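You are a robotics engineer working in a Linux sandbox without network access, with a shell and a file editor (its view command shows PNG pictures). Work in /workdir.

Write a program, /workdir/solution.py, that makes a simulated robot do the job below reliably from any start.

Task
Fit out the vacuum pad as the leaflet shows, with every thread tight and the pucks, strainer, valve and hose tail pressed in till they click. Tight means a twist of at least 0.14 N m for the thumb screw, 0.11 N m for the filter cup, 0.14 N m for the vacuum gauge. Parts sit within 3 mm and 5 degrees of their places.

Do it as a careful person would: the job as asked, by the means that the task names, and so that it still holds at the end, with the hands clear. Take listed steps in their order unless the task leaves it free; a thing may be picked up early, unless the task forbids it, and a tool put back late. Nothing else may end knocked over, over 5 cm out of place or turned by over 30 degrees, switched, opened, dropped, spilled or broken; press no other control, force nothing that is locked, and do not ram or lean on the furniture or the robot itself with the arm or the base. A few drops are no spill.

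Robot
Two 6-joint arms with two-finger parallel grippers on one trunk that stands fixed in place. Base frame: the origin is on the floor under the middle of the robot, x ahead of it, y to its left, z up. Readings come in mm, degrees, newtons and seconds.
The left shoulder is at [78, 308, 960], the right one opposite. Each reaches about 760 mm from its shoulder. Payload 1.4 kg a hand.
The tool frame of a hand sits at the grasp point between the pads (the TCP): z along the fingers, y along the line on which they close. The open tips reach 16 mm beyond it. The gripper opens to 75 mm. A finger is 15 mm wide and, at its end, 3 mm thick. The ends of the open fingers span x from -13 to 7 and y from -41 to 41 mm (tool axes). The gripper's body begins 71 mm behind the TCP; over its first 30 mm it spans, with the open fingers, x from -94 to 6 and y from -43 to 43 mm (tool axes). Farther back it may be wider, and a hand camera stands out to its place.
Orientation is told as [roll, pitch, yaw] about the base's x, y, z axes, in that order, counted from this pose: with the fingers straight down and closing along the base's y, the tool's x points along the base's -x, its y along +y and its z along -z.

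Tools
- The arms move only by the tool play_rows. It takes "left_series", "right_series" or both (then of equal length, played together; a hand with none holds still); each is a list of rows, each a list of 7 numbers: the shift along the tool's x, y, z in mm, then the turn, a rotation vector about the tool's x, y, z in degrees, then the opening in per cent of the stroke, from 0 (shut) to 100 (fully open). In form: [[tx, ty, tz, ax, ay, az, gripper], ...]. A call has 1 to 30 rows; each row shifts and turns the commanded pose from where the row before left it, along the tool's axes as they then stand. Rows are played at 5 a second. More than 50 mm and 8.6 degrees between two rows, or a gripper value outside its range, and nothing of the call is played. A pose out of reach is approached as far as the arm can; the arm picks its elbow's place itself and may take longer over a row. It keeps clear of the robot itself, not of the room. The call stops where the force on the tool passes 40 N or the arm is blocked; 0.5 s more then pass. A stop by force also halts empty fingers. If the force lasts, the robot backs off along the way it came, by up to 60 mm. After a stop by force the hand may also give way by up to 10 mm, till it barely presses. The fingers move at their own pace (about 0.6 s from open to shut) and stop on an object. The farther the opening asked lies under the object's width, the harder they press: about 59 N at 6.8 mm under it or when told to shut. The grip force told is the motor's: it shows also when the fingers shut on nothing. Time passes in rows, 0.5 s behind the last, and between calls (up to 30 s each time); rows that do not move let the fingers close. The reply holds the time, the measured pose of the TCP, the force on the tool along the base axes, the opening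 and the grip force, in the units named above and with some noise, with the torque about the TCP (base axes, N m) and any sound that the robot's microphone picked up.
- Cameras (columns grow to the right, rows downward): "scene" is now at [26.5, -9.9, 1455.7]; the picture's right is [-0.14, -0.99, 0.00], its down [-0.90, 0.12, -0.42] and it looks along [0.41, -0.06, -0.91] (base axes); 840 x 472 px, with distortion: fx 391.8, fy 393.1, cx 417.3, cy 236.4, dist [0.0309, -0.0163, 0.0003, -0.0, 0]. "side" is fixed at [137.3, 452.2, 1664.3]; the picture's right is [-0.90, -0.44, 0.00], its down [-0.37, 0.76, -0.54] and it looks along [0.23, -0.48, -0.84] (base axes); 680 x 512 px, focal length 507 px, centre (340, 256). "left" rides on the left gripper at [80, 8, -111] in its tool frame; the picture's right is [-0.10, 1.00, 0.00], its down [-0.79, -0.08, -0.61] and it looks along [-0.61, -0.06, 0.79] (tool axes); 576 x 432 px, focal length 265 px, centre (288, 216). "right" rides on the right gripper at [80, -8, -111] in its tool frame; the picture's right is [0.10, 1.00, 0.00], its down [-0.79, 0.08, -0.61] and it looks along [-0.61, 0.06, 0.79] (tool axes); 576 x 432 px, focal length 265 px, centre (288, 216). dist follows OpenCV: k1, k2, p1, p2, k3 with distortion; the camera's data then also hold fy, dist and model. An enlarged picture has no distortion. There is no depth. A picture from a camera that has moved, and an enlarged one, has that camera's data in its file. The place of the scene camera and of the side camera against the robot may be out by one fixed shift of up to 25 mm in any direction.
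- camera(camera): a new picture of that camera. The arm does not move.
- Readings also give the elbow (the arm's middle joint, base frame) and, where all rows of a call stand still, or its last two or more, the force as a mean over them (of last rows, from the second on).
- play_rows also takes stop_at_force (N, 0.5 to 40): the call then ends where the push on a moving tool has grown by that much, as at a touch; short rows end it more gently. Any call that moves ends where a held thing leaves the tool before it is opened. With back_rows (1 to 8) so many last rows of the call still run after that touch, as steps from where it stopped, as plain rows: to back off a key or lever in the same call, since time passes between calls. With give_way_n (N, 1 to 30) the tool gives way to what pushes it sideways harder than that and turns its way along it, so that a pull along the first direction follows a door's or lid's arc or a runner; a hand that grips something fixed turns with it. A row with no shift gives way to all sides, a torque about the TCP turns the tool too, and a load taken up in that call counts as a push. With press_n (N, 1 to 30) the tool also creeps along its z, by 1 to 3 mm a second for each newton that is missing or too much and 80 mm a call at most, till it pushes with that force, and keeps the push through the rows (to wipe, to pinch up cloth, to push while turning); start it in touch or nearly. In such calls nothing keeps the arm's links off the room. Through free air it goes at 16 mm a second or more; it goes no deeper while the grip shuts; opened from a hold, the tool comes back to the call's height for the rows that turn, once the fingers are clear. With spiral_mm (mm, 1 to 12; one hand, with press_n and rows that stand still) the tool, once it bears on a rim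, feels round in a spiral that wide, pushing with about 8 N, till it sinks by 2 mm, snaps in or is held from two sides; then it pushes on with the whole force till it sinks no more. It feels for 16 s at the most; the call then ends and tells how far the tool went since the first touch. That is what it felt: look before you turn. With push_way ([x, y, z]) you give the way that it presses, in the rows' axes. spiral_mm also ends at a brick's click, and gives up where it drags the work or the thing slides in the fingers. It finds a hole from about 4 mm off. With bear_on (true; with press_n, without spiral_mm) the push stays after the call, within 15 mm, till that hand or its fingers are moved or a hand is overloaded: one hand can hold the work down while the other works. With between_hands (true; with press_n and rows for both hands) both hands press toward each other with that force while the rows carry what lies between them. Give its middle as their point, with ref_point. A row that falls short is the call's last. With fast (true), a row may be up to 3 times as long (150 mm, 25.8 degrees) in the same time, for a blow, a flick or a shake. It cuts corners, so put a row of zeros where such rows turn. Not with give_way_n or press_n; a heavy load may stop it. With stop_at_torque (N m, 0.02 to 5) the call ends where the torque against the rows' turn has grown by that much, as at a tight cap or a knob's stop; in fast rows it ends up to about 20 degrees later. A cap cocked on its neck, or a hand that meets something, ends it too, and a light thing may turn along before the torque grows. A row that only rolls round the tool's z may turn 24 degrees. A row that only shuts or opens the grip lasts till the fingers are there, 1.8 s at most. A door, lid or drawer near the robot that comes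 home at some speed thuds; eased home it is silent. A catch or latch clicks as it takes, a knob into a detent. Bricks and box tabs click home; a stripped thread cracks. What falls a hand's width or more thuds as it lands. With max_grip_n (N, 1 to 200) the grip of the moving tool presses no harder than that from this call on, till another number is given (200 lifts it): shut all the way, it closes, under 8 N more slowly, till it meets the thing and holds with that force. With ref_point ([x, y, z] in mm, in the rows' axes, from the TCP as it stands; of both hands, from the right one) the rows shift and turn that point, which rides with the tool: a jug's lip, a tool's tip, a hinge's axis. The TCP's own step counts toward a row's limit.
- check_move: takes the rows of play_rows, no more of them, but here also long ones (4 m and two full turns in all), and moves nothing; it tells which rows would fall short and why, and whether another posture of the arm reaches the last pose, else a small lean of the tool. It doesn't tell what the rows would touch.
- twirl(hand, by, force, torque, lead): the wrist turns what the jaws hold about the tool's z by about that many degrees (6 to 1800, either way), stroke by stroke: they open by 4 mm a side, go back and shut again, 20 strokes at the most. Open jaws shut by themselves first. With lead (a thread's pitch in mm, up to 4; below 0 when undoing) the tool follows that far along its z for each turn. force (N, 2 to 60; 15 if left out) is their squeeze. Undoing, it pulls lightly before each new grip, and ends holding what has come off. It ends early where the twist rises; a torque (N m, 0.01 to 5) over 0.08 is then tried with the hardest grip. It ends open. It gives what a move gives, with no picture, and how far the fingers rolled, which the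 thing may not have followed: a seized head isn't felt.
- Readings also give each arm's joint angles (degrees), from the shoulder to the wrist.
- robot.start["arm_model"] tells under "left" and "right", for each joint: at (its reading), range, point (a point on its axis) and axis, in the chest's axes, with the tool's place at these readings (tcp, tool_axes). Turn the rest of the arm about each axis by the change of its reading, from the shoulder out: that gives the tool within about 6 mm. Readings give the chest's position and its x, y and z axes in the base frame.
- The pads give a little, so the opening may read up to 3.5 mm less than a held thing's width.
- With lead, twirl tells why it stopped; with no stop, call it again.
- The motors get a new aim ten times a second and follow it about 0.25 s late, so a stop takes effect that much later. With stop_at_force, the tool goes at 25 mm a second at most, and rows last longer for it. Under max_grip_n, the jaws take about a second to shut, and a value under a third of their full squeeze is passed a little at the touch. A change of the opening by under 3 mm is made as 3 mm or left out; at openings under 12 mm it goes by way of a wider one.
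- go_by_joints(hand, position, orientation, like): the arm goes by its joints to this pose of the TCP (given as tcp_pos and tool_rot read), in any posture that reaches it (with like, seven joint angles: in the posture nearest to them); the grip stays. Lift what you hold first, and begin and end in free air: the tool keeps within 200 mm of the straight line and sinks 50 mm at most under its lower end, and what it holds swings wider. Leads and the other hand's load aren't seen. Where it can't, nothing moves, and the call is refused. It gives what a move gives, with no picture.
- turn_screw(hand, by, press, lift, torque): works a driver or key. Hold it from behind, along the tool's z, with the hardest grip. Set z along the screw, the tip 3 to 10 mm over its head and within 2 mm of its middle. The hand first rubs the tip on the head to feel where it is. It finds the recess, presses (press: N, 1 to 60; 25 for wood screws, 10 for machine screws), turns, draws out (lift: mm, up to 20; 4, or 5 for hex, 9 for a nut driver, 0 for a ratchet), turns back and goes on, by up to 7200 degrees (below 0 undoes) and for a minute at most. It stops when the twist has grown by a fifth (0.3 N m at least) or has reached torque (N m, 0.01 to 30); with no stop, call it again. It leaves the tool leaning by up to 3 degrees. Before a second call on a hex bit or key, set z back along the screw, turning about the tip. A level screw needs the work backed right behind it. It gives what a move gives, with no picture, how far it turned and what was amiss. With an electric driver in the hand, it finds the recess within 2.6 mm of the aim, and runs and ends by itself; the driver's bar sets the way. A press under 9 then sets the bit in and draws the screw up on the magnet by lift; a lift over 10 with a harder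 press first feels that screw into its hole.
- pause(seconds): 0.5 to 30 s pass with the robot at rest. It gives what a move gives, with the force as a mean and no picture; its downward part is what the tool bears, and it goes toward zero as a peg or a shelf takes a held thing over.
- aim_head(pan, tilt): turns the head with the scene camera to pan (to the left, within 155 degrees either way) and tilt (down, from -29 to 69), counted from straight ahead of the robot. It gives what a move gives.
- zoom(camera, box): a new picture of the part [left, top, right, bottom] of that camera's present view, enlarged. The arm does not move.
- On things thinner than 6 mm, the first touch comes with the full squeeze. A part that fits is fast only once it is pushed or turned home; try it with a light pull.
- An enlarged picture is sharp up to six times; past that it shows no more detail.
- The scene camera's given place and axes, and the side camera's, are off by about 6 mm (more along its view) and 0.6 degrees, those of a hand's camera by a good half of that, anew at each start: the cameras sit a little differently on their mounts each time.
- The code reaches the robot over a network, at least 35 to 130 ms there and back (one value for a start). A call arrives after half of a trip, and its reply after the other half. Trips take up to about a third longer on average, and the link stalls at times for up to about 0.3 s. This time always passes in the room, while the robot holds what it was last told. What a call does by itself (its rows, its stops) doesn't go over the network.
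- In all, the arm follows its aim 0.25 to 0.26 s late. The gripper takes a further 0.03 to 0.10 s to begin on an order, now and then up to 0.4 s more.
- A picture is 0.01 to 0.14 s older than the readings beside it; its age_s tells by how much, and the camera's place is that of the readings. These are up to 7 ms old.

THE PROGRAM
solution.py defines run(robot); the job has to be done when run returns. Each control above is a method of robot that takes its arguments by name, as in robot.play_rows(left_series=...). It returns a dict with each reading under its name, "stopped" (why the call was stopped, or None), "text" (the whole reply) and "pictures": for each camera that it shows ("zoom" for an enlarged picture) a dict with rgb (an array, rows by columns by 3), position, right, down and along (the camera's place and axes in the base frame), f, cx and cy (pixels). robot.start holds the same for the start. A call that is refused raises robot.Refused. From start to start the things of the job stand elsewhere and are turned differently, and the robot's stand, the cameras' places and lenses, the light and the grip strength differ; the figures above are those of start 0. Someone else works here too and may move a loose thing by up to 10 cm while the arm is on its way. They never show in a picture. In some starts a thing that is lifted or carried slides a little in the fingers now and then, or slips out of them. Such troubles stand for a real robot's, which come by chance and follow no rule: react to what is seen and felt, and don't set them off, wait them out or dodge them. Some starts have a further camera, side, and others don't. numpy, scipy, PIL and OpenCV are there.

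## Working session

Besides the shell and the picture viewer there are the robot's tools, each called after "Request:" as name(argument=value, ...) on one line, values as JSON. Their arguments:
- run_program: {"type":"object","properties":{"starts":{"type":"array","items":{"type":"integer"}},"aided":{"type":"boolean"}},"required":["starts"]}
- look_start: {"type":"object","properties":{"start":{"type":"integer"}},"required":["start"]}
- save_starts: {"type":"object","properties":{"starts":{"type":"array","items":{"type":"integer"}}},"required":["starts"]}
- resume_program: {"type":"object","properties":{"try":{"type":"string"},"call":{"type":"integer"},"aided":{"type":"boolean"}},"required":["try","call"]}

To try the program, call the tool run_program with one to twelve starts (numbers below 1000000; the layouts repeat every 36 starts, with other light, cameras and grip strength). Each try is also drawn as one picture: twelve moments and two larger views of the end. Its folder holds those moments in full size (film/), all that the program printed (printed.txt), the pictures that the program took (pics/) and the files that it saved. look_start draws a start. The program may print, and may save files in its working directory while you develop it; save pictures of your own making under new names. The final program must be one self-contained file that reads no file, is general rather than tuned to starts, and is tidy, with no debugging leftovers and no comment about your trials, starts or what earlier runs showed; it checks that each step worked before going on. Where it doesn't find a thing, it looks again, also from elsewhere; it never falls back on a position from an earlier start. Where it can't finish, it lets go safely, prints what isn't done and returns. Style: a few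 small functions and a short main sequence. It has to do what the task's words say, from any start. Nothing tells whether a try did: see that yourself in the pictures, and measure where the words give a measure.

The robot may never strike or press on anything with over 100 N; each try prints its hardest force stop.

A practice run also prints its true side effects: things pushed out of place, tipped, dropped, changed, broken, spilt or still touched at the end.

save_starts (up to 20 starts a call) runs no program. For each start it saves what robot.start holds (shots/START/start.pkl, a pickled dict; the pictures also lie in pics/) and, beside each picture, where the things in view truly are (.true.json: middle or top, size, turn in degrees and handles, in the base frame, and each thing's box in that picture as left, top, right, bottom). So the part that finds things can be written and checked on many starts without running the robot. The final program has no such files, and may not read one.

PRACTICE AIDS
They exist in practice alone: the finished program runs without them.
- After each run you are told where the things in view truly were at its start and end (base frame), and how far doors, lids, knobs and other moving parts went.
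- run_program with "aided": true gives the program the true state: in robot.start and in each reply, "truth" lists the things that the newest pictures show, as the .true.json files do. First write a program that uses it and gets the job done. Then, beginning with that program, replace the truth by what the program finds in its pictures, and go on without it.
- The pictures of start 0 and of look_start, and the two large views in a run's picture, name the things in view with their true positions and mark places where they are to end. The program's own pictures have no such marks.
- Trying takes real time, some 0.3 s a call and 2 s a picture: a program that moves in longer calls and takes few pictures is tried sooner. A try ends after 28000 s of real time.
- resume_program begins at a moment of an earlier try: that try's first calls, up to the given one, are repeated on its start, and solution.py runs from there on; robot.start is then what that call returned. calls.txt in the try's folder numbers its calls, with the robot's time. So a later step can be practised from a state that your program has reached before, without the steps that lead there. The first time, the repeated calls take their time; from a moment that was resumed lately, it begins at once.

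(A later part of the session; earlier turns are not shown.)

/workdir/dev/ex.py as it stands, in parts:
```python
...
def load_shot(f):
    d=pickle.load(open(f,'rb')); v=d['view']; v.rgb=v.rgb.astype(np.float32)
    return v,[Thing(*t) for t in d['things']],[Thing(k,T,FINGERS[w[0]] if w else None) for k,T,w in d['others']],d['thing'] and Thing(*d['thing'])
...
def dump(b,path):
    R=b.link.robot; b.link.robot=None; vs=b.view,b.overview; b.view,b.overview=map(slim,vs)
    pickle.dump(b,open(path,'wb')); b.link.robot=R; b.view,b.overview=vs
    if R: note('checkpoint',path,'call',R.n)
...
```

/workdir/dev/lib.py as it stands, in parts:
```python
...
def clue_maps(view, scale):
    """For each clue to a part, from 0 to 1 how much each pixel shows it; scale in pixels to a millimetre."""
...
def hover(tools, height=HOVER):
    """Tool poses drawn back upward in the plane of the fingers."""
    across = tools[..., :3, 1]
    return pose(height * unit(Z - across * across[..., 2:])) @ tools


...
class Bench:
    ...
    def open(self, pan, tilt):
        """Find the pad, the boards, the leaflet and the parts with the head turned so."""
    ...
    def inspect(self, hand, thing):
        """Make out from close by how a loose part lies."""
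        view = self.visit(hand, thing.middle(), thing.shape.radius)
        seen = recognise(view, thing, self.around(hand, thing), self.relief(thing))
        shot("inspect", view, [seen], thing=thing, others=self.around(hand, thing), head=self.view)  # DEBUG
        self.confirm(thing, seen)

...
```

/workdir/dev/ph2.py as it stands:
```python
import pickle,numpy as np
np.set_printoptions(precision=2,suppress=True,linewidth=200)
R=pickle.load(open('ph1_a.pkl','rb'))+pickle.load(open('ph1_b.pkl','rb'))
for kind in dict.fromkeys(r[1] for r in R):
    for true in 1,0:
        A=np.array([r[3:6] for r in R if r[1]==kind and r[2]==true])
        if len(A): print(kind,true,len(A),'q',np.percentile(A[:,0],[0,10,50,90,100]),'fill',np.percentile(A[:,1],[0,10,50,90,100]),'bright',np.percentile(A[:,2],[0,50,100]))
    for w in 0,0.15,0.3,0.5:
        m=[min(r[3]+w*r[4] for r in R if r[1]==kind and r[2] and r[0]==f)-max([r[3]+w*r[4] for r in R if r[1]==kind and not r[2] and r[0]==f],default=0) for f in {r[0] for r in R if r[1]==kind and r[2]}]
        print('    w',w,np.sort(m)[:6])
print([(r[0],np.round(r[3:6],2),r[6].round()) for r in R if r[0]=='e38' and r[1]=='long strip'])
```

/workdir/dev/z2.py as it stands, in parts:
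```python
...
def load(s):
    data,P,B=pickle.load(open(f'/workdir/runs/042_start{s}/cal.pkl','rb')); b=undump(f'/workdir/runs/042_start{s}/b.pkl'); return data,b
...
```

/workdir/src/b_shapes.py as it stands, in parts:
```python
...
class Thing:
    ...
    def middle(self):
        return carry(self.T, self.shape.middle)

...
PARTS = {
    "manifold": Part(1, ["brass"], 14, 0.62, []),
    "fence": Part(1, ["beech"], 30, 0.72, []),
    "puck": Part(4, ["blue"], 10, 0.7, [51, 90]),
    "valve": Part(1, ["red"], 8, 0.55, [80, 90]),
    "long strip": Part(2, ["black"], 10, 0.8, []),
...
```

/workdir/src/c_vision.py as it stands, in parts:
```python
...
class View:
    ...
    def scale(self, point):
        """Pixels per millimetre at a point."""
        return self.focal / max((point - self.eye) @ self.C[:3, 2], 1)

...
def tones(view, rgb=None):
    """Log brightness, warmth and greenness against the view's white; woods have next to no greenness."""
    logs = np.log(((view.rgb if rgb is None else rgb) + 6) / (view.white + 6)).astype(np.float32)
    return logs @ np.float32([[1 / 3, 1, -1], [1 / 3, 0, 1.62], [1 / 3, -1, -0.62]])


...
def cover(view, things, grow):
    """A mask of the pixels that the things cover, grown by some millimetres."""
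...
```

View /workdir/pics/m.png

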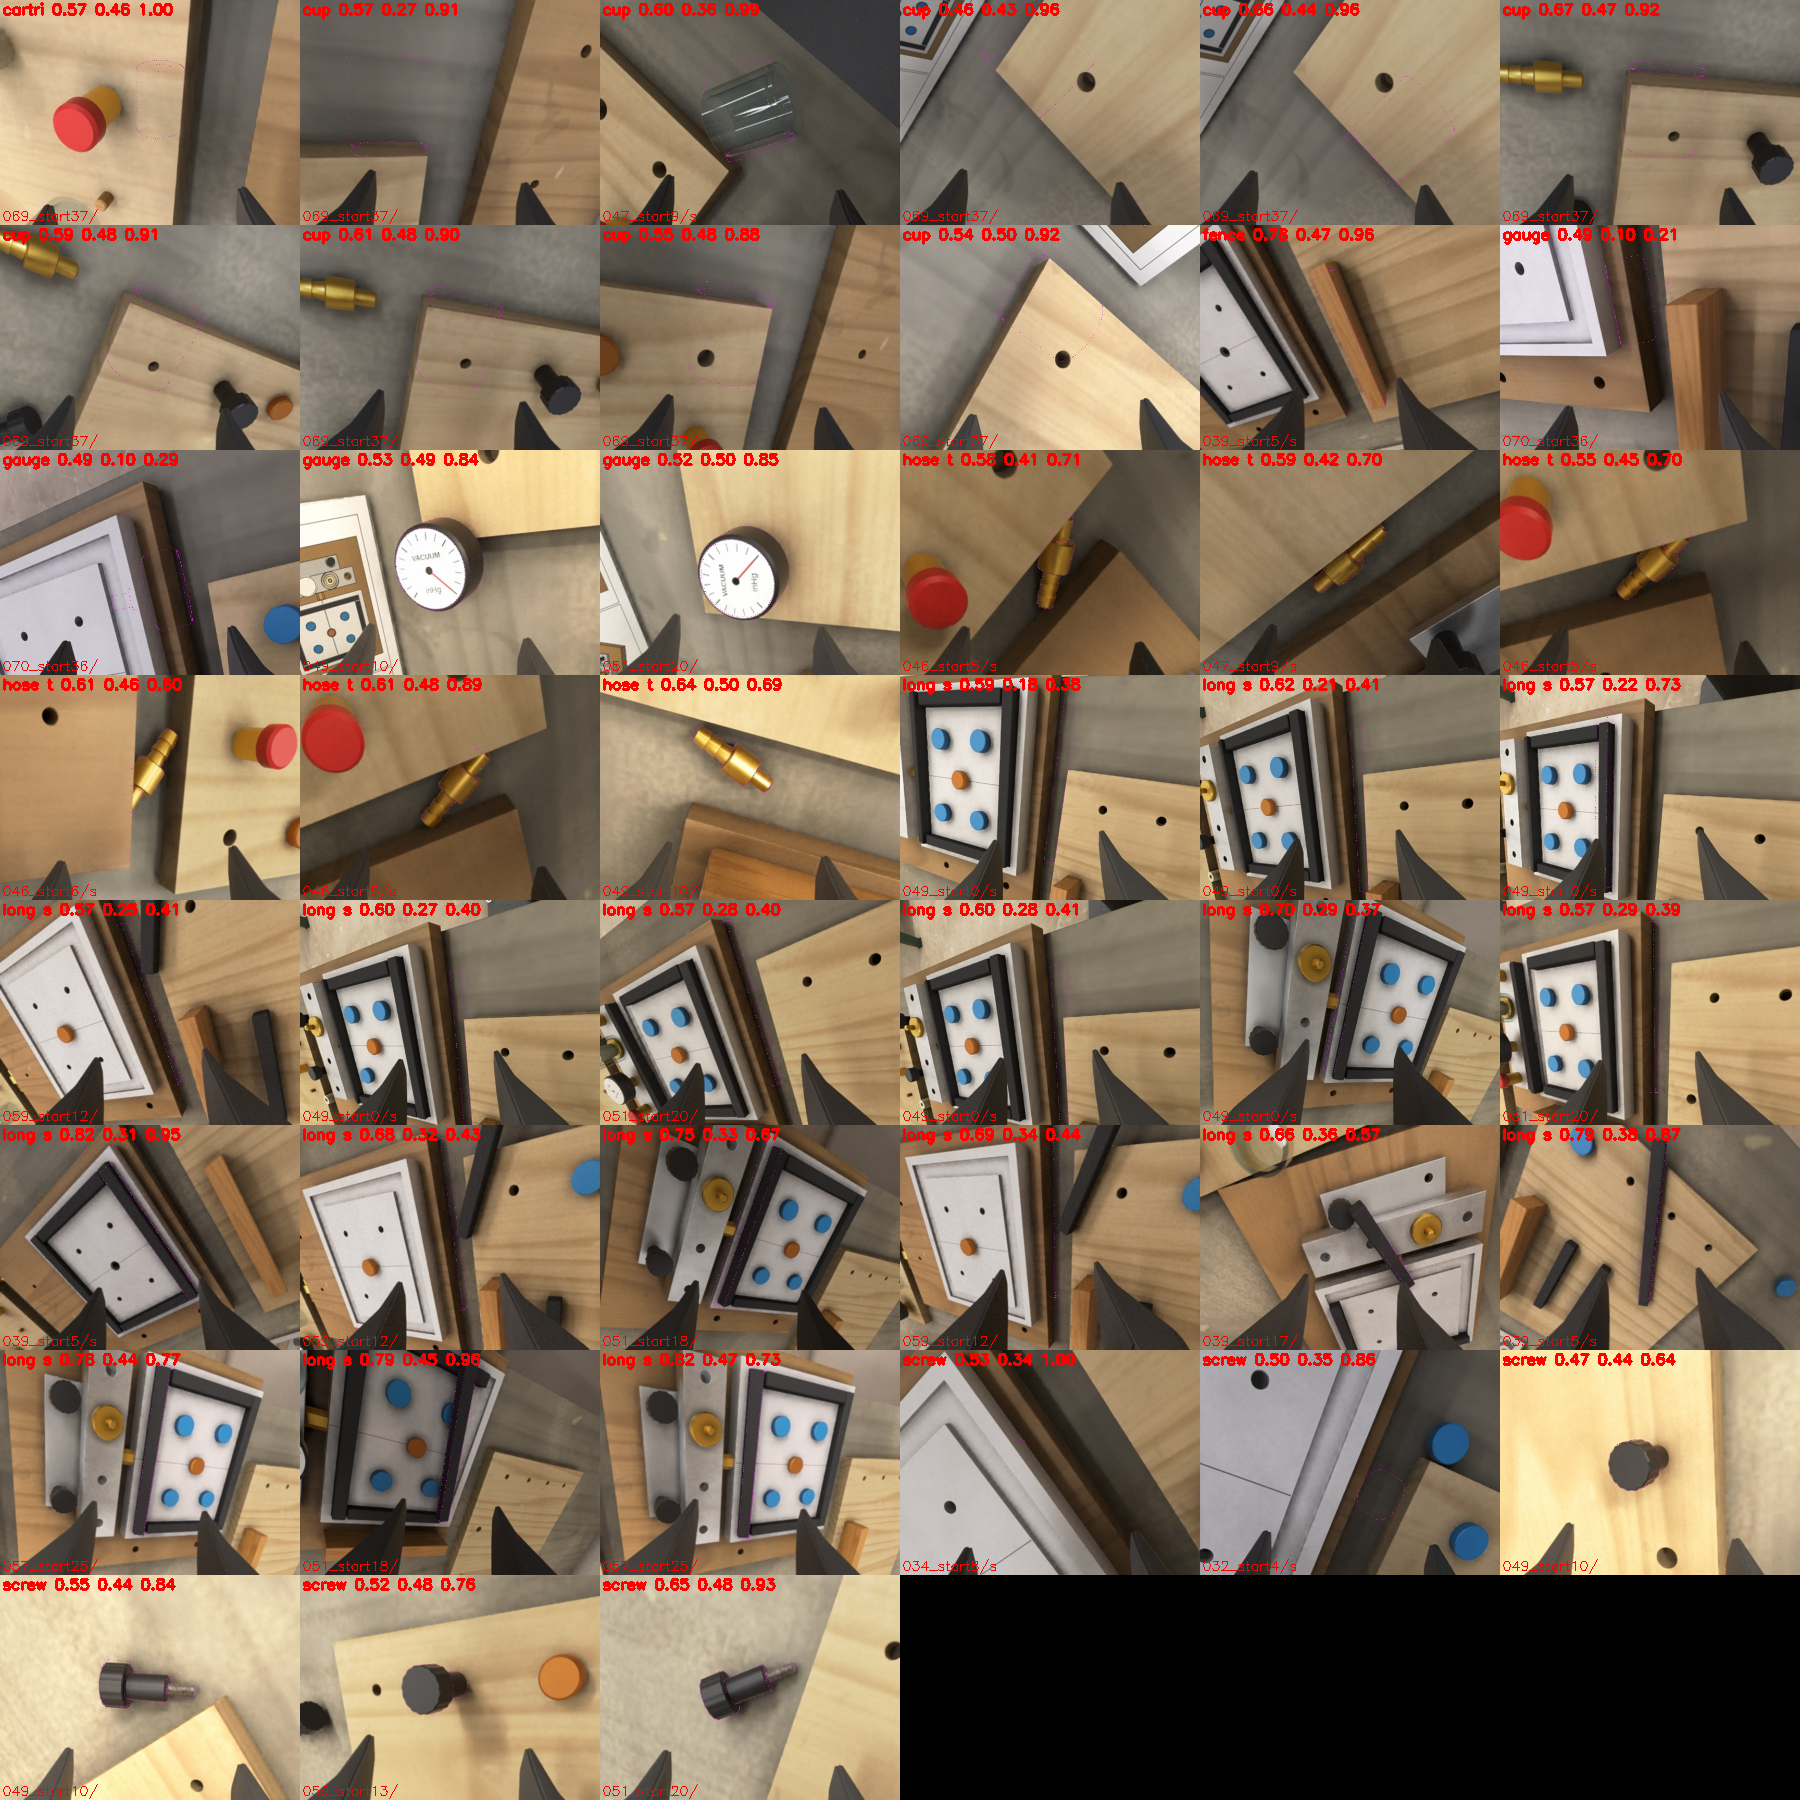

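```bash
cd /workdir/dev; cat > ph6.py <<'E'
from ex import *
import glob,sys
def feats(f):
    v,things,others,_=load_shot(f); t=things[0]
    if t.kind not in ('cup','cartridge','gauge','screw'): return
    mask=cover(v,[t],0)&~cover(v,[o for o in others if o.kind=='finger'],1)
    ring=cover(v,[t],9)&~cover(v,[t],3)&~cover(v,[o for o in others if o.kind=='finger'],2)
    if not mask.any(): return
    maps=clue_maps(v,v.scale(t.middle())); tone=tones(v)
    return f,t.kind,sum(maps[n] for n in PARTS[t.kind].clues)[mask].mean(),*(np.median(tone[mask],0)-np.median(tone[ring],0)),*np.median(tone[mask],0)
fs=sorted(glob.glob('../runs/073*/sh/*phantom.pkl'))+sorted(glob.glob('../runs/*/sh/*inspect.pkl'))
out=[r for r in map(feats,fs) if r]
np.set_printoptions(precision=2)
for kind in 'cup','cartridge','gauge':
    for r in sorted((r for r in out if r[1]==kind),key=lambda r:r[2]): print(r[0][8:],kind,np.array(r[2:]))
E
OMP_NUM_THREADS=1 python3 ph6.py
```

```text
069_start37/sh/061_inspect.pkl cup [ 0.01  0.22  0.21 -0.   -0.44  0.38  0.02]
069_start37/sh/053_inspect.pkl cup [ 0.01  0.22  0.21 -0.   -0.43  0.38  0.02]
069_start37/sh/068_inspect.pkl cup [ 0.01  0.17  0.02 -0.   -0.28  0.37  0.02]
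069_start37/sh/076_inspect.pkl cup [ 0.02  0.08  0.02 -0.   -0.38  0.4   0.02]
069_start37/sh/065_inspect.pkl cup [ 0.04  0.23  0.25 -0.   -0.39  0.39  0.02]
069_start37/sh/079_inspect.pkl cup [ 0.04 -0.1   0.01  0.   -0.78  0.15  0.02]
069_start37/sh/058_inspect.pkl cup [ 0.07  0.34  0.24  0.01 -0.04  0.39  0.03]
073_start37/sh/011_phantom.pkl cup [ 0.08  0.13  0.02 -0.   -0.51  0.17  0.02]
073_start36/sh/011_phantom.pkl cup [ 0.08 -0.12  0.03 -0.02 -0.84  0.16 -0.03]
069_start37/sh/074_inspect.pkl cup [ 0.08  0.45  0.22 -0.   -0.28  0.38  0.02]
069_start37/sh/072_inspect.pkl cup [ 0.1   0.34  0.23  0.   -0.3   0.37  0.03]
073_start37/sh/010_phantom.pkl cup [ 0.11  0.13  0.03 -0.   -0.42  0.38  0.02]
069_start37/sh/022_inspect.pkl cup [ 0.14  0.09  0.02  0.03 -0.23  0.36  0.06]
073_start38/sh/009_phantom.pkl cup [ 0.14  0.09 -0.18  0.01 -1.01  0.23  0.02]
073_start36/sh/010_phantom.pkl cup [ 0.16 -0.08  0.17 -0.01 -0.9   0.59 -0.02]
069_start37/sh/051_inspect.pkl cup [ 0.16 -0.   -0.   -0.   -0.27  0.44 -0.02]
073_start38/sh/008_phantom.pkl cup [ 0.22 -0.22 -0.12  0.   -0.87  0.31  0.01]
049_start10/sh/184_inspect.pkl cup [ 0.24 -0.2  -0.07  0.   -0.26  0.35  0.06]
073_start34/sh/010_phantom.pkl cup [ 0.3   0.3  -0.02  0.01 -0.69  0.44  0.02]
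049_start12/sh/099_inspect.pkl cup [ 0.4  -0.24 -0.04  0.03 -0.24  0.35  0.07]
073_start34/sh/011_phantom.pkl cup [ 0.43 -0.02 -0.46  0.01 -0.91  0.29  0.02]
059_start13/sh/053_inspect.pkl cup [ 0.44 -0.23 -0.06  0.02 -0.3   0.29  0.09]
057_start26/sh/112_inspect.pkl cup [ 0.44 -0.25 -0.07  0.03 -0.35  0.3   0.11]
058_start28/sh/102_inspect.pkl cup [ 0.44 -0.22 -0.07  0.03 -0.33  0.27  0.09]
047_start6/sh/101_inspect.pkl cup [ 0.47 -0.22 -0.11  0.03 -0.44  0.3   0.09]
058_start25/sh/187_inspect.pkl cup [ 0.48 -0.19 -0.08  0.03 -0.33  0.32  0.11]
047_start13/sh/099_inspect.pkl cup [ 0.49 -0.14 -0.07  0.04 -0.4   0.29  0.07]
051_start20/sh/101_inspect.pkl cup [ 0.49 -0.29 -0.04  0.03 -0.43  0.3   0.08]
059_start28/sh/057_inspect.pkl cup [ 0.5  -0.23 -0.05  0.04 -0.36  0.28  0.1 ]
051_start18/sh/103_inspect.pkl cup [ 0.52 -0.25 -0.07  0.04 -0.6   0.29  0.1 ]
058_start29/sh/091_inspect.pkl cup [ 0.52 -0.25 -0.08  0.03 -0.38  0.29  0.1 ]
051_start19/sh/111_inspect.pkl cup [ 0.59 -0.21 -0.09  0.04 -0.57  0.3   0.08]
069_start37/sh/038_inspect.pkl cup [ 0.6  -0.35  0.06  0.1  -0.66  0.05  0.1 ]
049_start17/sh/092_inspect.pkl cup [ 0.64 -0.13 -0.11  0.06 -0.58  0.32  0.09]
034_start8/sh/117_inspect.pkl cup [ 0.65 -0.27 -0.18  0.05 -0.73  0.17  0.09]
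069_start37/sh/024_inspect.pkl cup [ 0.65 -0.23 -0.12  0.04 -0.57  0.25  0.09]
047_start9/sh/103_inspect.pkl cup [ 0.66 -0.07 -0.11  0.06 -0.94  0.02  0.09]
039_start8/sh/014_inspect.pkl cup [ 0.72 -0.2  -0.12  0.07 -0.71  0.3   0.09]
047_start9/sh/105_inspect.pkl cup [ 0.72 -0.06 -0.11  0.06 -1.13  0.04  0.09]
069_start37/sh/035_inspect.pkl cup [ 0.74  0.17 -0.23  0.12 -0.16  0.08  0.11]
069_start37/sh/041_inspect.pkl cup [ 0.75  0.08 -0.02  0.09 -0.17  0.08  0.11]
057_start27/sh/120_inspect.pkl cup [ 0.76 -0.24 -0.12  0.06 -0.66  0.31  0.08]
047_start23/sh/089_inspect.pkl cup [ 0.77 -0.2  -0.12  0.07 -0.6   0.33  0.08]
058_start24/sh/097_inspect.pkl cup [ 0.77 -0.24 -0.11  0.07 -0.72  0.31  0.1 ]
034_start8/sh/125_inspect.pkl cup [ 0.78 -0.29 -0.09  0.08 -0.71  0.35  0.1 ]
047_start9/sh/107_inspect.pkl cup [ 0.9  -0.25 -0.16  0.1  -0.58  0.23  0.13]
073_start34/sh/009_phantom.pkl cartridge [ 0.    0.09 -0.01 -0.   -0.92  0.23  0.03]
073_start37/sh/008_phantom.pkl cartridge [ 0.    0.2   0.01  0.01 -0.43  0.38  0.02]
069_start37/sh/012_inspect.pkl cartridge [ 0.    0.19  0.04  0.01 -0.45  0.41  0.01]
069_start37/sh/015_inspect.pkl cartridge [ 0.    0.15  0.    0.   -0.18  0.38  0.01]
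073_start36/sh/008_phantom.pkl cartridge [ 0.    0.26  0.22  0.   -0.5   0.37  0.01]
073_start37/sh/009_phantom.pkl cartridge [ 0.    0.1   0.02 -0.   -0.49  0.4   0.02]
069_start37/sh/009_inspect.pkl cartridge [ 0.    0.52  0.03  0.01 -0.49  0.39  0.02]
073_start34/sh/008_phantom.pkl cartridge [ 0.    0.09  0.   -0.   -0.88  0.25  0.03]
049_start10/sh/179_inspect.pkl cartridge [ 0.08 -0.11 -0.07  0.01 -0.28  0.44  0.03]
051_start18/sh/098_inspect.pkl cartridge [ 0.14 -0.02 -0.09  0.03 -0.65  0.35  0.06]
047_start23/sh/084_inspect.pkl cartridge [ 0.19  0.07 -0.16  0.02 -0.38  0.31  0.05]
059_start13/sh/048_inspect.pkl cartridge [ 0.21 -0.27  0.05 -0.03 -0.32  0.42  0.05]
051_start20/sh/096_inspect.pkl cartridge [ 0.21  0.1  -0.16  0.03 -0.21  0.31  0.05]
047_start6/sh/096_inspect.pkl cartridge [ 0.22  0.09 -0.16 -0.01 -0.19  0.27  0.05]
047_start13/sh/094_inspect.pkl cartridge [ 0.25  0.08 -0.15 -0.02 -0.11  0.27  0.05]
058_start25/sh/181_inspect.pkl cartridge [ 0.25  0.08 -0.15 -0.01 -0.13  0.26  0.06]
058_start28/sh/097_inspect.pkl cartridge [ 0.26  0.04 -0.14  0.   -0.16  0.3   0.05]
057_start26/sh/098_inspect.pkl cartridge [ 0.26  0.23 -0.01  0.   -0.08  0.09  0.02]
059_start28/sh/052_inspect.pkl cartridge [ 0.26  0.04 -0.1  -0.   -0.22  0.31  0.05]
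051_start19/sh/106_inspect.pkl cartridge [ 0.29  0.1  -0.16  0.03 -0.38  0.31  0.05]
058_start24/sh/092_inspect.pkl cartridge [ 0.3   0.13 -0.18  0.02 -0.4   0.27  0.06]
046_start6/sh/013_inspect.pkl cartridge [ 0.31  0.07 -0.15 -0.   -0.13  0.28  0.05]
049_start17/sh/087_inspect.pkl cartridge [ 0.32  0.07 -0.13  0.01 -0.23  0.32  0.05]
069_start37/sh/017_inspect.pkl cartridge [ 0.32  0.01 -0.15  0.03 -0.45  0.24  0.05]
049_start12/sh/094_inspect.pkl cartridge [ 0.34  0.07 -0.12  0.03 -0.21  0.37  0.04]
069_start36/sh/011_inspect.pkl cartridge [ 0.37  0.07  0.05  0.04 -0.88  0.26  0.05]
047_start9/sh/098_inspect.pkl cartridge [ 0.37  0.29 -0.17  0.05 -0.97  0.27  0.06]
051_start20/sh/002_inspect.pkl cartridge [ 0.44  0.49 -0.02  0.05 -0.52  0.25  0.05]
034_start8/sh/112_inspect.pkl cartridge [ 0.45  0.2  -0.21  0.03 -0.29  0.24  0.05]
057_start26/sh/100_inspect.pkl cartridge [ 0.46  0.32 -0.24  0.03 -0.07  0.21  0.07]
058_start29/sh/086_inspect.pkl cartridge [ 0.47  0.33 -0.22  0.05 -0.59  0.24  0.07]
057_start27/sh/115_inspect.pkl cartridge [ 0.48  0.31 -0.2   0.03 -0.16  0.26  0.05]
039_start8/sh/007_inspect.pkl cartridge [ 0.49  0.27 -0.24  0.02 -0.2   0.2   0.05]
046_start3/sh/002_inspect.pkl cartridge [ 0.49  0.38 -0.09  0.03 -0.1   0.24  0.06]
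073_start36/sh/009_phantom.pkl cartridge [ 0.53 -0.   -0.02 -0.   -0.35  0.05 -0.  ]
057_start27/sh/003_inspect.pkl cartridge [ 0.6   0.81 -0.15  0.03 -0.24  0.26  0.04]
046_start6/sh/006_inspect.pkl cartridge [ 0.6   0.61 -0.16  0.02 -0.06  0.18  0.06]
047_start6/sh/004_inspect.pkl cartridge [ 0.67  0.75 -0.14  0.02 -0.12  0.19  0.05]
073_start37/sh/006_phantom.pkl gauge [ 0.15 -0.38 -0.04  0.   -0.87  0.36  0.02]
073_start38/sh/007_phantom.pkl gauge [ 0.15 -0.09 -0.    0.01 -0.92  0.23  0.01]
073_start37/sh/007_phantom.pkl gauge [ 0.18 -0.33 -0.24  0.01 -0.95  0.15  0.02]
070_start36/sh/015_inspect.pkl gauge [ 0.21 -0.43  0.1   0.   -1.25  0.48 -0.04]
070_start36/sh/008_inspect.pkl gauge [ 0.25 -0.62  0.37 -0.03 -1.51  0.49 -0.05]
073_start36/sh/006_phantom.pkl gauge [ 0.32 -0.5   0.36 -0.03 -1.37  0.53 -0.04]
073_start38/sh/006_phantom.pkl gauge [ 0.36 -0.41 -0.05  0.   -1.01  0.18  0.  ]
073_start34/sh/007_phantom.pkl gauge [ 0.44 -0.49  0.    0.01 -1.08  0.23  0.02]
073_start36/sh/007_phantom.pkl gauge [ 0.46 -0.1   0.31 -0.01 -1.21  0.44 -0.04]
058_start29/sh/104_inspect.pkl gauge [ 0.5  -0.54 -0.12 -0.02 -1.13  0.04  0.01]
073_start34/sh/006_phantom.pkl gauge [ 0.57 -0.28 -0.21  0.   -1.14  0.25  0.02]
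058_start29/sh/102_inspect.pkl gauge [ 0.57 -0.58 -0.13 -0.03 -1.18  0.03  0.01]
058_start29/sh/098_inspect.pkl gauge [ 0.78 -1.02 -0.04 -0.02 -1.62  0.12  0.01]
058_start29/sh/106_inspect.pkl gauge [ 0.79 -0.93 -0.33 -0.03 -1.33  0.07  0.  ]
049_start10/sh/191_inspect.pkl gauge [ 0.79  0.56 -0.28 -0.02  0.22 -0.05 -0.02]
058_start29/sh/100_inspect.pkl gauge [ 0.79 -0.75 -0.11 -0.03 -1.33  0.07  0.  ]
046_start1/sh/007_inspect.pkl gauge [ 0.79 -0.83 -0.15 -0.03 -1.36  0.01  0.  ]
051_start20/sh/108_inspect.pkl gauge [ 0.8   0.53 -0.4  -0.01  0.21 -0.01  0.01]
049_start12/sh/106_inspect.pkl gauge [ 0.81  0.54 -0.52  0.    0.22 -0.05  0.01]
058_start28/sh/109_inspect.pkl gauge [ 0.82  0.49 -0.35 -0.03  0.16  0.01  0.  ]
059_start28/sh/068_inspect.pkl gauge [ 0.82  0.55 -0.38 -0.03  0.16  0.01  0.  ]
049_start17/sh/099_inspect.pkl gauge [ 0.85  0.54 -0.45 -0.01 -0.03 -0.02  0.01]
058_start25/sh/194_inspect.pkl gauge [ 0.86  0.61 -0.16 -0.03  0.16  0.01  0.  ]
059_start13/sh/064_inspect.pkl gauge [ 0.86  0.52 -0.21 -0.01  0.13 -0.    0.01]
034_start8/sh/131_inspect.pkl gauge [ 0.86  0.62 -0.43 -0.02 -0.1   0.02  0.01]
047_start13/sh/106_inspect.pkl gauge [ 0.87  0.51 -0.22 -0.01  0.13 -0.01  0.01]
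039_start8/sh/023_inspect.pkl gauge [ 0.87  0.68 -0.43 -0.02 -0.09  0.02  0.01]
047_start6/sh/108_inspect.pkl gauge [ 0.87  0.52 -0.38 -0.03  0.07  0.01  0.01]
034_start8/sh/128_inspect.pkl gauge [ 0.88  0.53 -0.44 -0.02 -0.01  0.01  0.01]
039_start8/sh/026_inspect.pkl gauge [ 0.89  0.56 -0.43 -0.02 -0.02  0.01  0.01]
051_start19/sh/118_inspect.pkl gauge [ 0.9   0.62 -0.41 -0.01 -0.12  0.01  0.01]
051_start18/sh/110_inspect.pkl gauge [ 0.9   0.63 -0.19 -0.02 -0.02 -0.01  0.01]
047_start23/sh/096_inspect.pkl gauge [ 0.91  0.64 -0.18 -0.    0.09  0.01  0.01]
070_start36/sh/018_inspect.pkl gauge [ 0.91  0.44 -0.35 -0.02 -0.15  0.03 -0.  ]
047_start9/sh/114_inspect.pkl gauge [ 0.91  0.64 -0.14 -0.02  0.11  0.01  0.01]
057_start26/sh/119_inspect.pkl gauge [ 0.91  0.72 -0.2  -0.03  0.13 -0.01  0.01]
069_start36/sh/009_inspect.pkl gauge [ 0.92  0.62 -0.38 -0.01  0.08  0.01  0.01]
057_start27/sh/127_inspect.pkl gauge [ 0.92  0.64 -0.4  -0.01  0.02  0.03  0.01]
058_start24/sh/104_inspect.pkl gauge [ 0.93  0.55 -0.4  -0.02 -0.07  0.01  0.01]
046_start1/sh/005_inspect.pkl gauge [ 0.93  0.73 -0.15 -0.01  0.1  -0.    0.02]
```

```bash
cd /workdir/dev; cat > ph7.py <<'E'
from ex import *
import glob,sys
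def feats(f):
    v,things,others,_=load_shot(f); t=things[0]
    mask=cover(v,[t],0)&~cover(v,[o for o in others if o.kind=='finger'],1)
    if not mask.any(): return
    maps=clue_maps(v,v.scale(t.middle()))
    return f,t.kind,sum(maps[n] for n in PARTS[t.kind].clues)[mask].mean()
fs=sorted(glob.glob('../runs/073*/sh/*phantom.pkl'))+sorted(glob.glob('../runs/*/sh/*inspect.pkl'))+sorted(glob.glob('../runs/*/sh/*hover.pkl'))
k=int(sys.argv[1]); pickle.dump([r for r in map(feats,fs[k::2]) if r],open('ph7_%d.pkl'%k,'wb'))
E
for k in 0 1; do OMP_NUM_THREADS=1 python3 ph7.py $k & done; wait
cat > ph8.py <<'E'
import pickle,numpy as np
np.set_printoptions(precision=2,suppress=True,linewidth=220)
R=pickle.load(open('ph7_0.pkl','rb'))+pickle.load(open('ph7_1.pkl','rb'))
Q={r[0]:r for r in pickle.load(open('ph3_0.pkl','rb'))+pickle.load(open('ph3_1.pkl','rb'))}
for kind in dict.fromkeys(r[1] for r in R):
    for lab in 'inspect','hover','phantom':
        A=np.sort([r[2] for r in R if r[1]==kind and lab in r[0] and r[0] in Q and (lab=='phantom' or Q[r[0]][2]>{"gauge":0.45,"long strip":0.6,"short strip":0.6}.get(kind,0.5))])
        if len(A): print('%-11s %-7s %3d'%(kind,lab,len(A)),A[:16],np.median(A).round(2))
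E
python3 ph8.py; python3 ph2.py | grep -v '    w'
```

```text
long strip  inspect 201 [0.37 0.4  0.41 0.41 0.42 0.43 0.44 0.5  0.54 0.55 0.55 0.56 0.57 0.58 0.6  0.61] 0.89
long strip  hover   191 [0.51 0.54 0.59 0.59 0.6  0.61 0.61 0.62 0.66 0.67 0.68 0.68 0.69 0.7  0.7  0.73] 0.93
long strip  phantom   8 [0.07 0.07 0.25 0.32 0.42 0.44 0.5  0.63] 0.37
short strip inspect  96 [0.59 0.7  0.74 0.78 0.78 0.8  0.86 0.87 0.89 0.89 0.89 0.89 0.9  0.9  0.91 0.91] 0.95
short strip hover    93 [0.74 0.76 0.77 0.83 0.85 0.85 0.87 0.88 0.9  0.91 0.92 0.92 0.92 0.92 0.93 0.93] 0.96
short strip phantom   8 [0.05 0.07 0.09 0.14 0.15 0.17 0.41 0.44] 0.15
gauge       inspect  32 [0.21 0.25 0.5  0.57 0.78 0.79 0.79 0.79 0.79 0.8  0.81 0.82 0.82 0.85 0.86 0.86] 0.86
gauge       hover    24 [0.6  0.66 0.79 0.82 0.82 0.83 0.84 0.85 0.85 0.87 0.88 0.89 0.89 0.89 0.9  0.9 ] 0.89
gauge       phantom   8 [0.15 0.15 0.18 0.32 0.36 0.44 0.46 0.57] 0.34
cartridge   inspect  32 [0.   0.   0.   0.08 0.14 0.19 0.21 0.21 0.22 0.25 0.25 0.26 0.26 0.26 0.29 0.3 ] 0.31
cartridge   hover    30 [0.   0.   0.17 0.18 0.19 0.19 0.21 0.21 0.22 0.22 0.23 0.23 0.23 0.28 0.3  0.32] 0.31
cartridge   phantom   6 [0.   0.   0.   0.   0.   0.53] 0.0
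cup         inspect  35 [0.01 0.01 0.01 0.02 0.04 0.04 0.07 0.08 0.24 0.4  0.44 0.44 0.44 0.47 0.48 0.49] 0.5
cup         hover    32 [0.01 0.01 0.03 0.03 0.03 0.03 0.26 0.51 0.52 0.53 0.54 0.57 0.59 0.59 0.6  0.6 ] 0.61
cup         phantom   8 [0.08 0.08 0.11 0.14 0.16 0.22 0.3  0.43] 0.15
screw       inspect  79 [0.01 0.23 0.29 0.32 0.43 0.46 0.48 0.48 0.49 0.49 0.5  0.53 0.53 0.53 0.56 0.57] 0.81
screw       hover    67 [0.51 0.58 0.59 0.61 0.61 0.66 0.75 0.77 0.77 0.79 0.8  0.8  0.8  0.81 0.82 0.82] 0.89
screw       phantom   8 [0.06 0.1  0.18 0.35 0.37 0.48 0.49 0.61] 0.36
manifold    inspect  49 [0.04 0.05 0.05 0.05 0.05 0.06 0.06 0.06 0.06 0.06 0.06 0.06 0.06 0.06 0.06 0.06] 0.08
manifold    hover    47 [0.04 0.06 0.06 0.06 0.06 0.07 0.07 0.07 0.07 0.07 0.07 0.09 0.09 0.09 0.09 0.09] 0.1
puck        inspect 122 [0.67 0.72 0.74 0.74 0.79 0.82 0.82 0.82 0.83 0.83 0.84 0.84 0.84 0.84 0.84 0.85] 0.93
puck        hover   114 [0.82 0.84 0.84 0.84 0.85 0.85 0.85 0.85 0.85 0.85 0.85 0.85 0.86 0.86 0.86 0.86] 0.95
strainer    inspect  42 [0.77 0.83 0.83 0.85 0.85 0.85 0.86 0.88 0.88 0.89 0.89 0.89 0.89 0.89 0.89 0.89] 0.9
strainer    hover    41 [0.65 0.67 0.8  0.92 0.93 0.93 0.93 0.93 0.93 0.93 0.94 0.94 0.94 0.94 0.94 0.94] 0.94
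fence       inspect  22 [0.65 0.68 0.81 0.82 0.82 0.83 0.83 0.86 0.87 0.89 0.89 0.9  0.9  0.92 0.95 0.95] 0.9
fence       hover    29 [0.85 0.93 0.93 0.94 0.95 0.95 0.95 0.96 0.97 0.97 0.98 0.98 0.98 0.98 0.98 0.98] 0.98
valve       inspect  26 [0.27 0.27 0.27 0.32 0.39 0.41 0.49 0.51 0.64 0.66 0.67 0.68 0.69 0.69 0.69 0.69] 0.69
valve       hover    27 [0.29 0.3  0.33 0.34 0.62 0.7  0.73 0.75 0.77 0.77 0.77 0.77 0.78 0.78 0.78 0.79] 0.78
hose tail   inspect  63 [0.6  0.65 0.67 0.69 0.69 0.7  0.7  0.71 0.71 0.72 0.76 0.77 0.78 0.78 0.78 0.79] 0.83
hose tail   hover    42 [0.64 0.66 0.66 0.67 0.68 0.68 0.68 0.7  0.71 0.71 0.72 0.74 0.76 0.78 0.79 0.79] 0.83
long strip 1 4 q [0.7  0.75 0.88 0.89 0.89] fill [0.77 0.82 0.96 0.97 0.97] bright [-1.43 -1.37 -1.35]
long strip 0 26 q [0.68 0.85 0.87 0.91 0.93] fill [0.34 0.92 0.96 0.99 1.  ] bright [-1.44 -1.33 -1.05]
short strip 1 4 q [0.86 0.86 0.87 0.89 0.9 ] fill [0.94 0.95 0.96 0.96 0.96] bright [-1.37 -1.34 -1.33]
short strip 0 26 q [0.49 0.8  0.85 0.89 0.91] fill [0.39 0.93 0.96 0.99 1.  ] bright [-1.57 -1.35 -1.06]
gauge 1 2 q [0.59 0.59 0.6  0.61 0.62] fill [0.85 0.85 0.87 0.88 0.88] bright [-0.21 -0.13 -0.05]
gauge 0 26 q [0.2  0.53 0.58 0.61 0.63] fill [0.18 0.8  0.87 0.91 0.92] bright [-0.99 -0.11 -0.01]
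cartridge 1 2 q [0.75 0.75 0.75 0.76 0.76] fill [0.27 0.27 0.29 0.3  0.3 ] bright [-0.56 -0.55 -0.53]
cartridge 0 25 q [0.45 0.49 0.58 0.75 0.77] fill [0.   0.01 0.31 0.91 0.95] bright [-3.63 -0.35  0.11]
cup 1 2 q [0.67 0.68 0.71 0.74 0.75] fill [0.62 0.64 0.69 0.74 0.76] bright [-0.53 -0.51 -0.49]
cup 0 26 q [0.43 0.62 0.7  0.73 0.75] fill [0.18 0.3  0.61 0.79 0.82] bright [-0.96 -0.49 -0.42]
screw 1 4 q [0.59 0.63 0.74 0.78 0.79] fill [0.77 0.79 0.83 0.88 0.89] bright [-1.5  -1.38 -1.23]
screw 0 26 q [0.37 0.42 0.7  0.76 0.79] fill [0.19 0.62 0.79 0.88 0.94] bright [-1.69 -1.33 -0.42]
hose tail 1 2 q [0.64 0.65 0.68 0.7  0.71] fill [0.73 0.74 0.75 0.76 0.76] bright [-1.11 -1.03 -0.96]
hose tail 0 24 q [0.52 0.58 0.69 0.74 0.74] fill [0.47 0.73 0.77 0.82 0.87] bright [-1.17 -0.97 -0.71]
fence 1 2 q [0.86 0.86 0.86 0.86 0.86] fill [0.94 0.94 0.95 0.96 0.96] bright [-0.73 -0.63 -0.53]
fence 0 26 q [0.31 0.8  0.85 0.87 0.88] fill [0.1  0.89 0.96 0.97 0.98] bright [-0.88 -0.54 -0.48]
[('e38', array([ 0.88,  0.97, -1.36]), array([ 39., 277., -13.])), ('e38', array([ 0.7 ,  0.77, -1.43]), array([ 36., 358., -31.])), ('e38', array([ 0.84,  0.38, -1.05]), array([-26.,  86., -31.]))]
```

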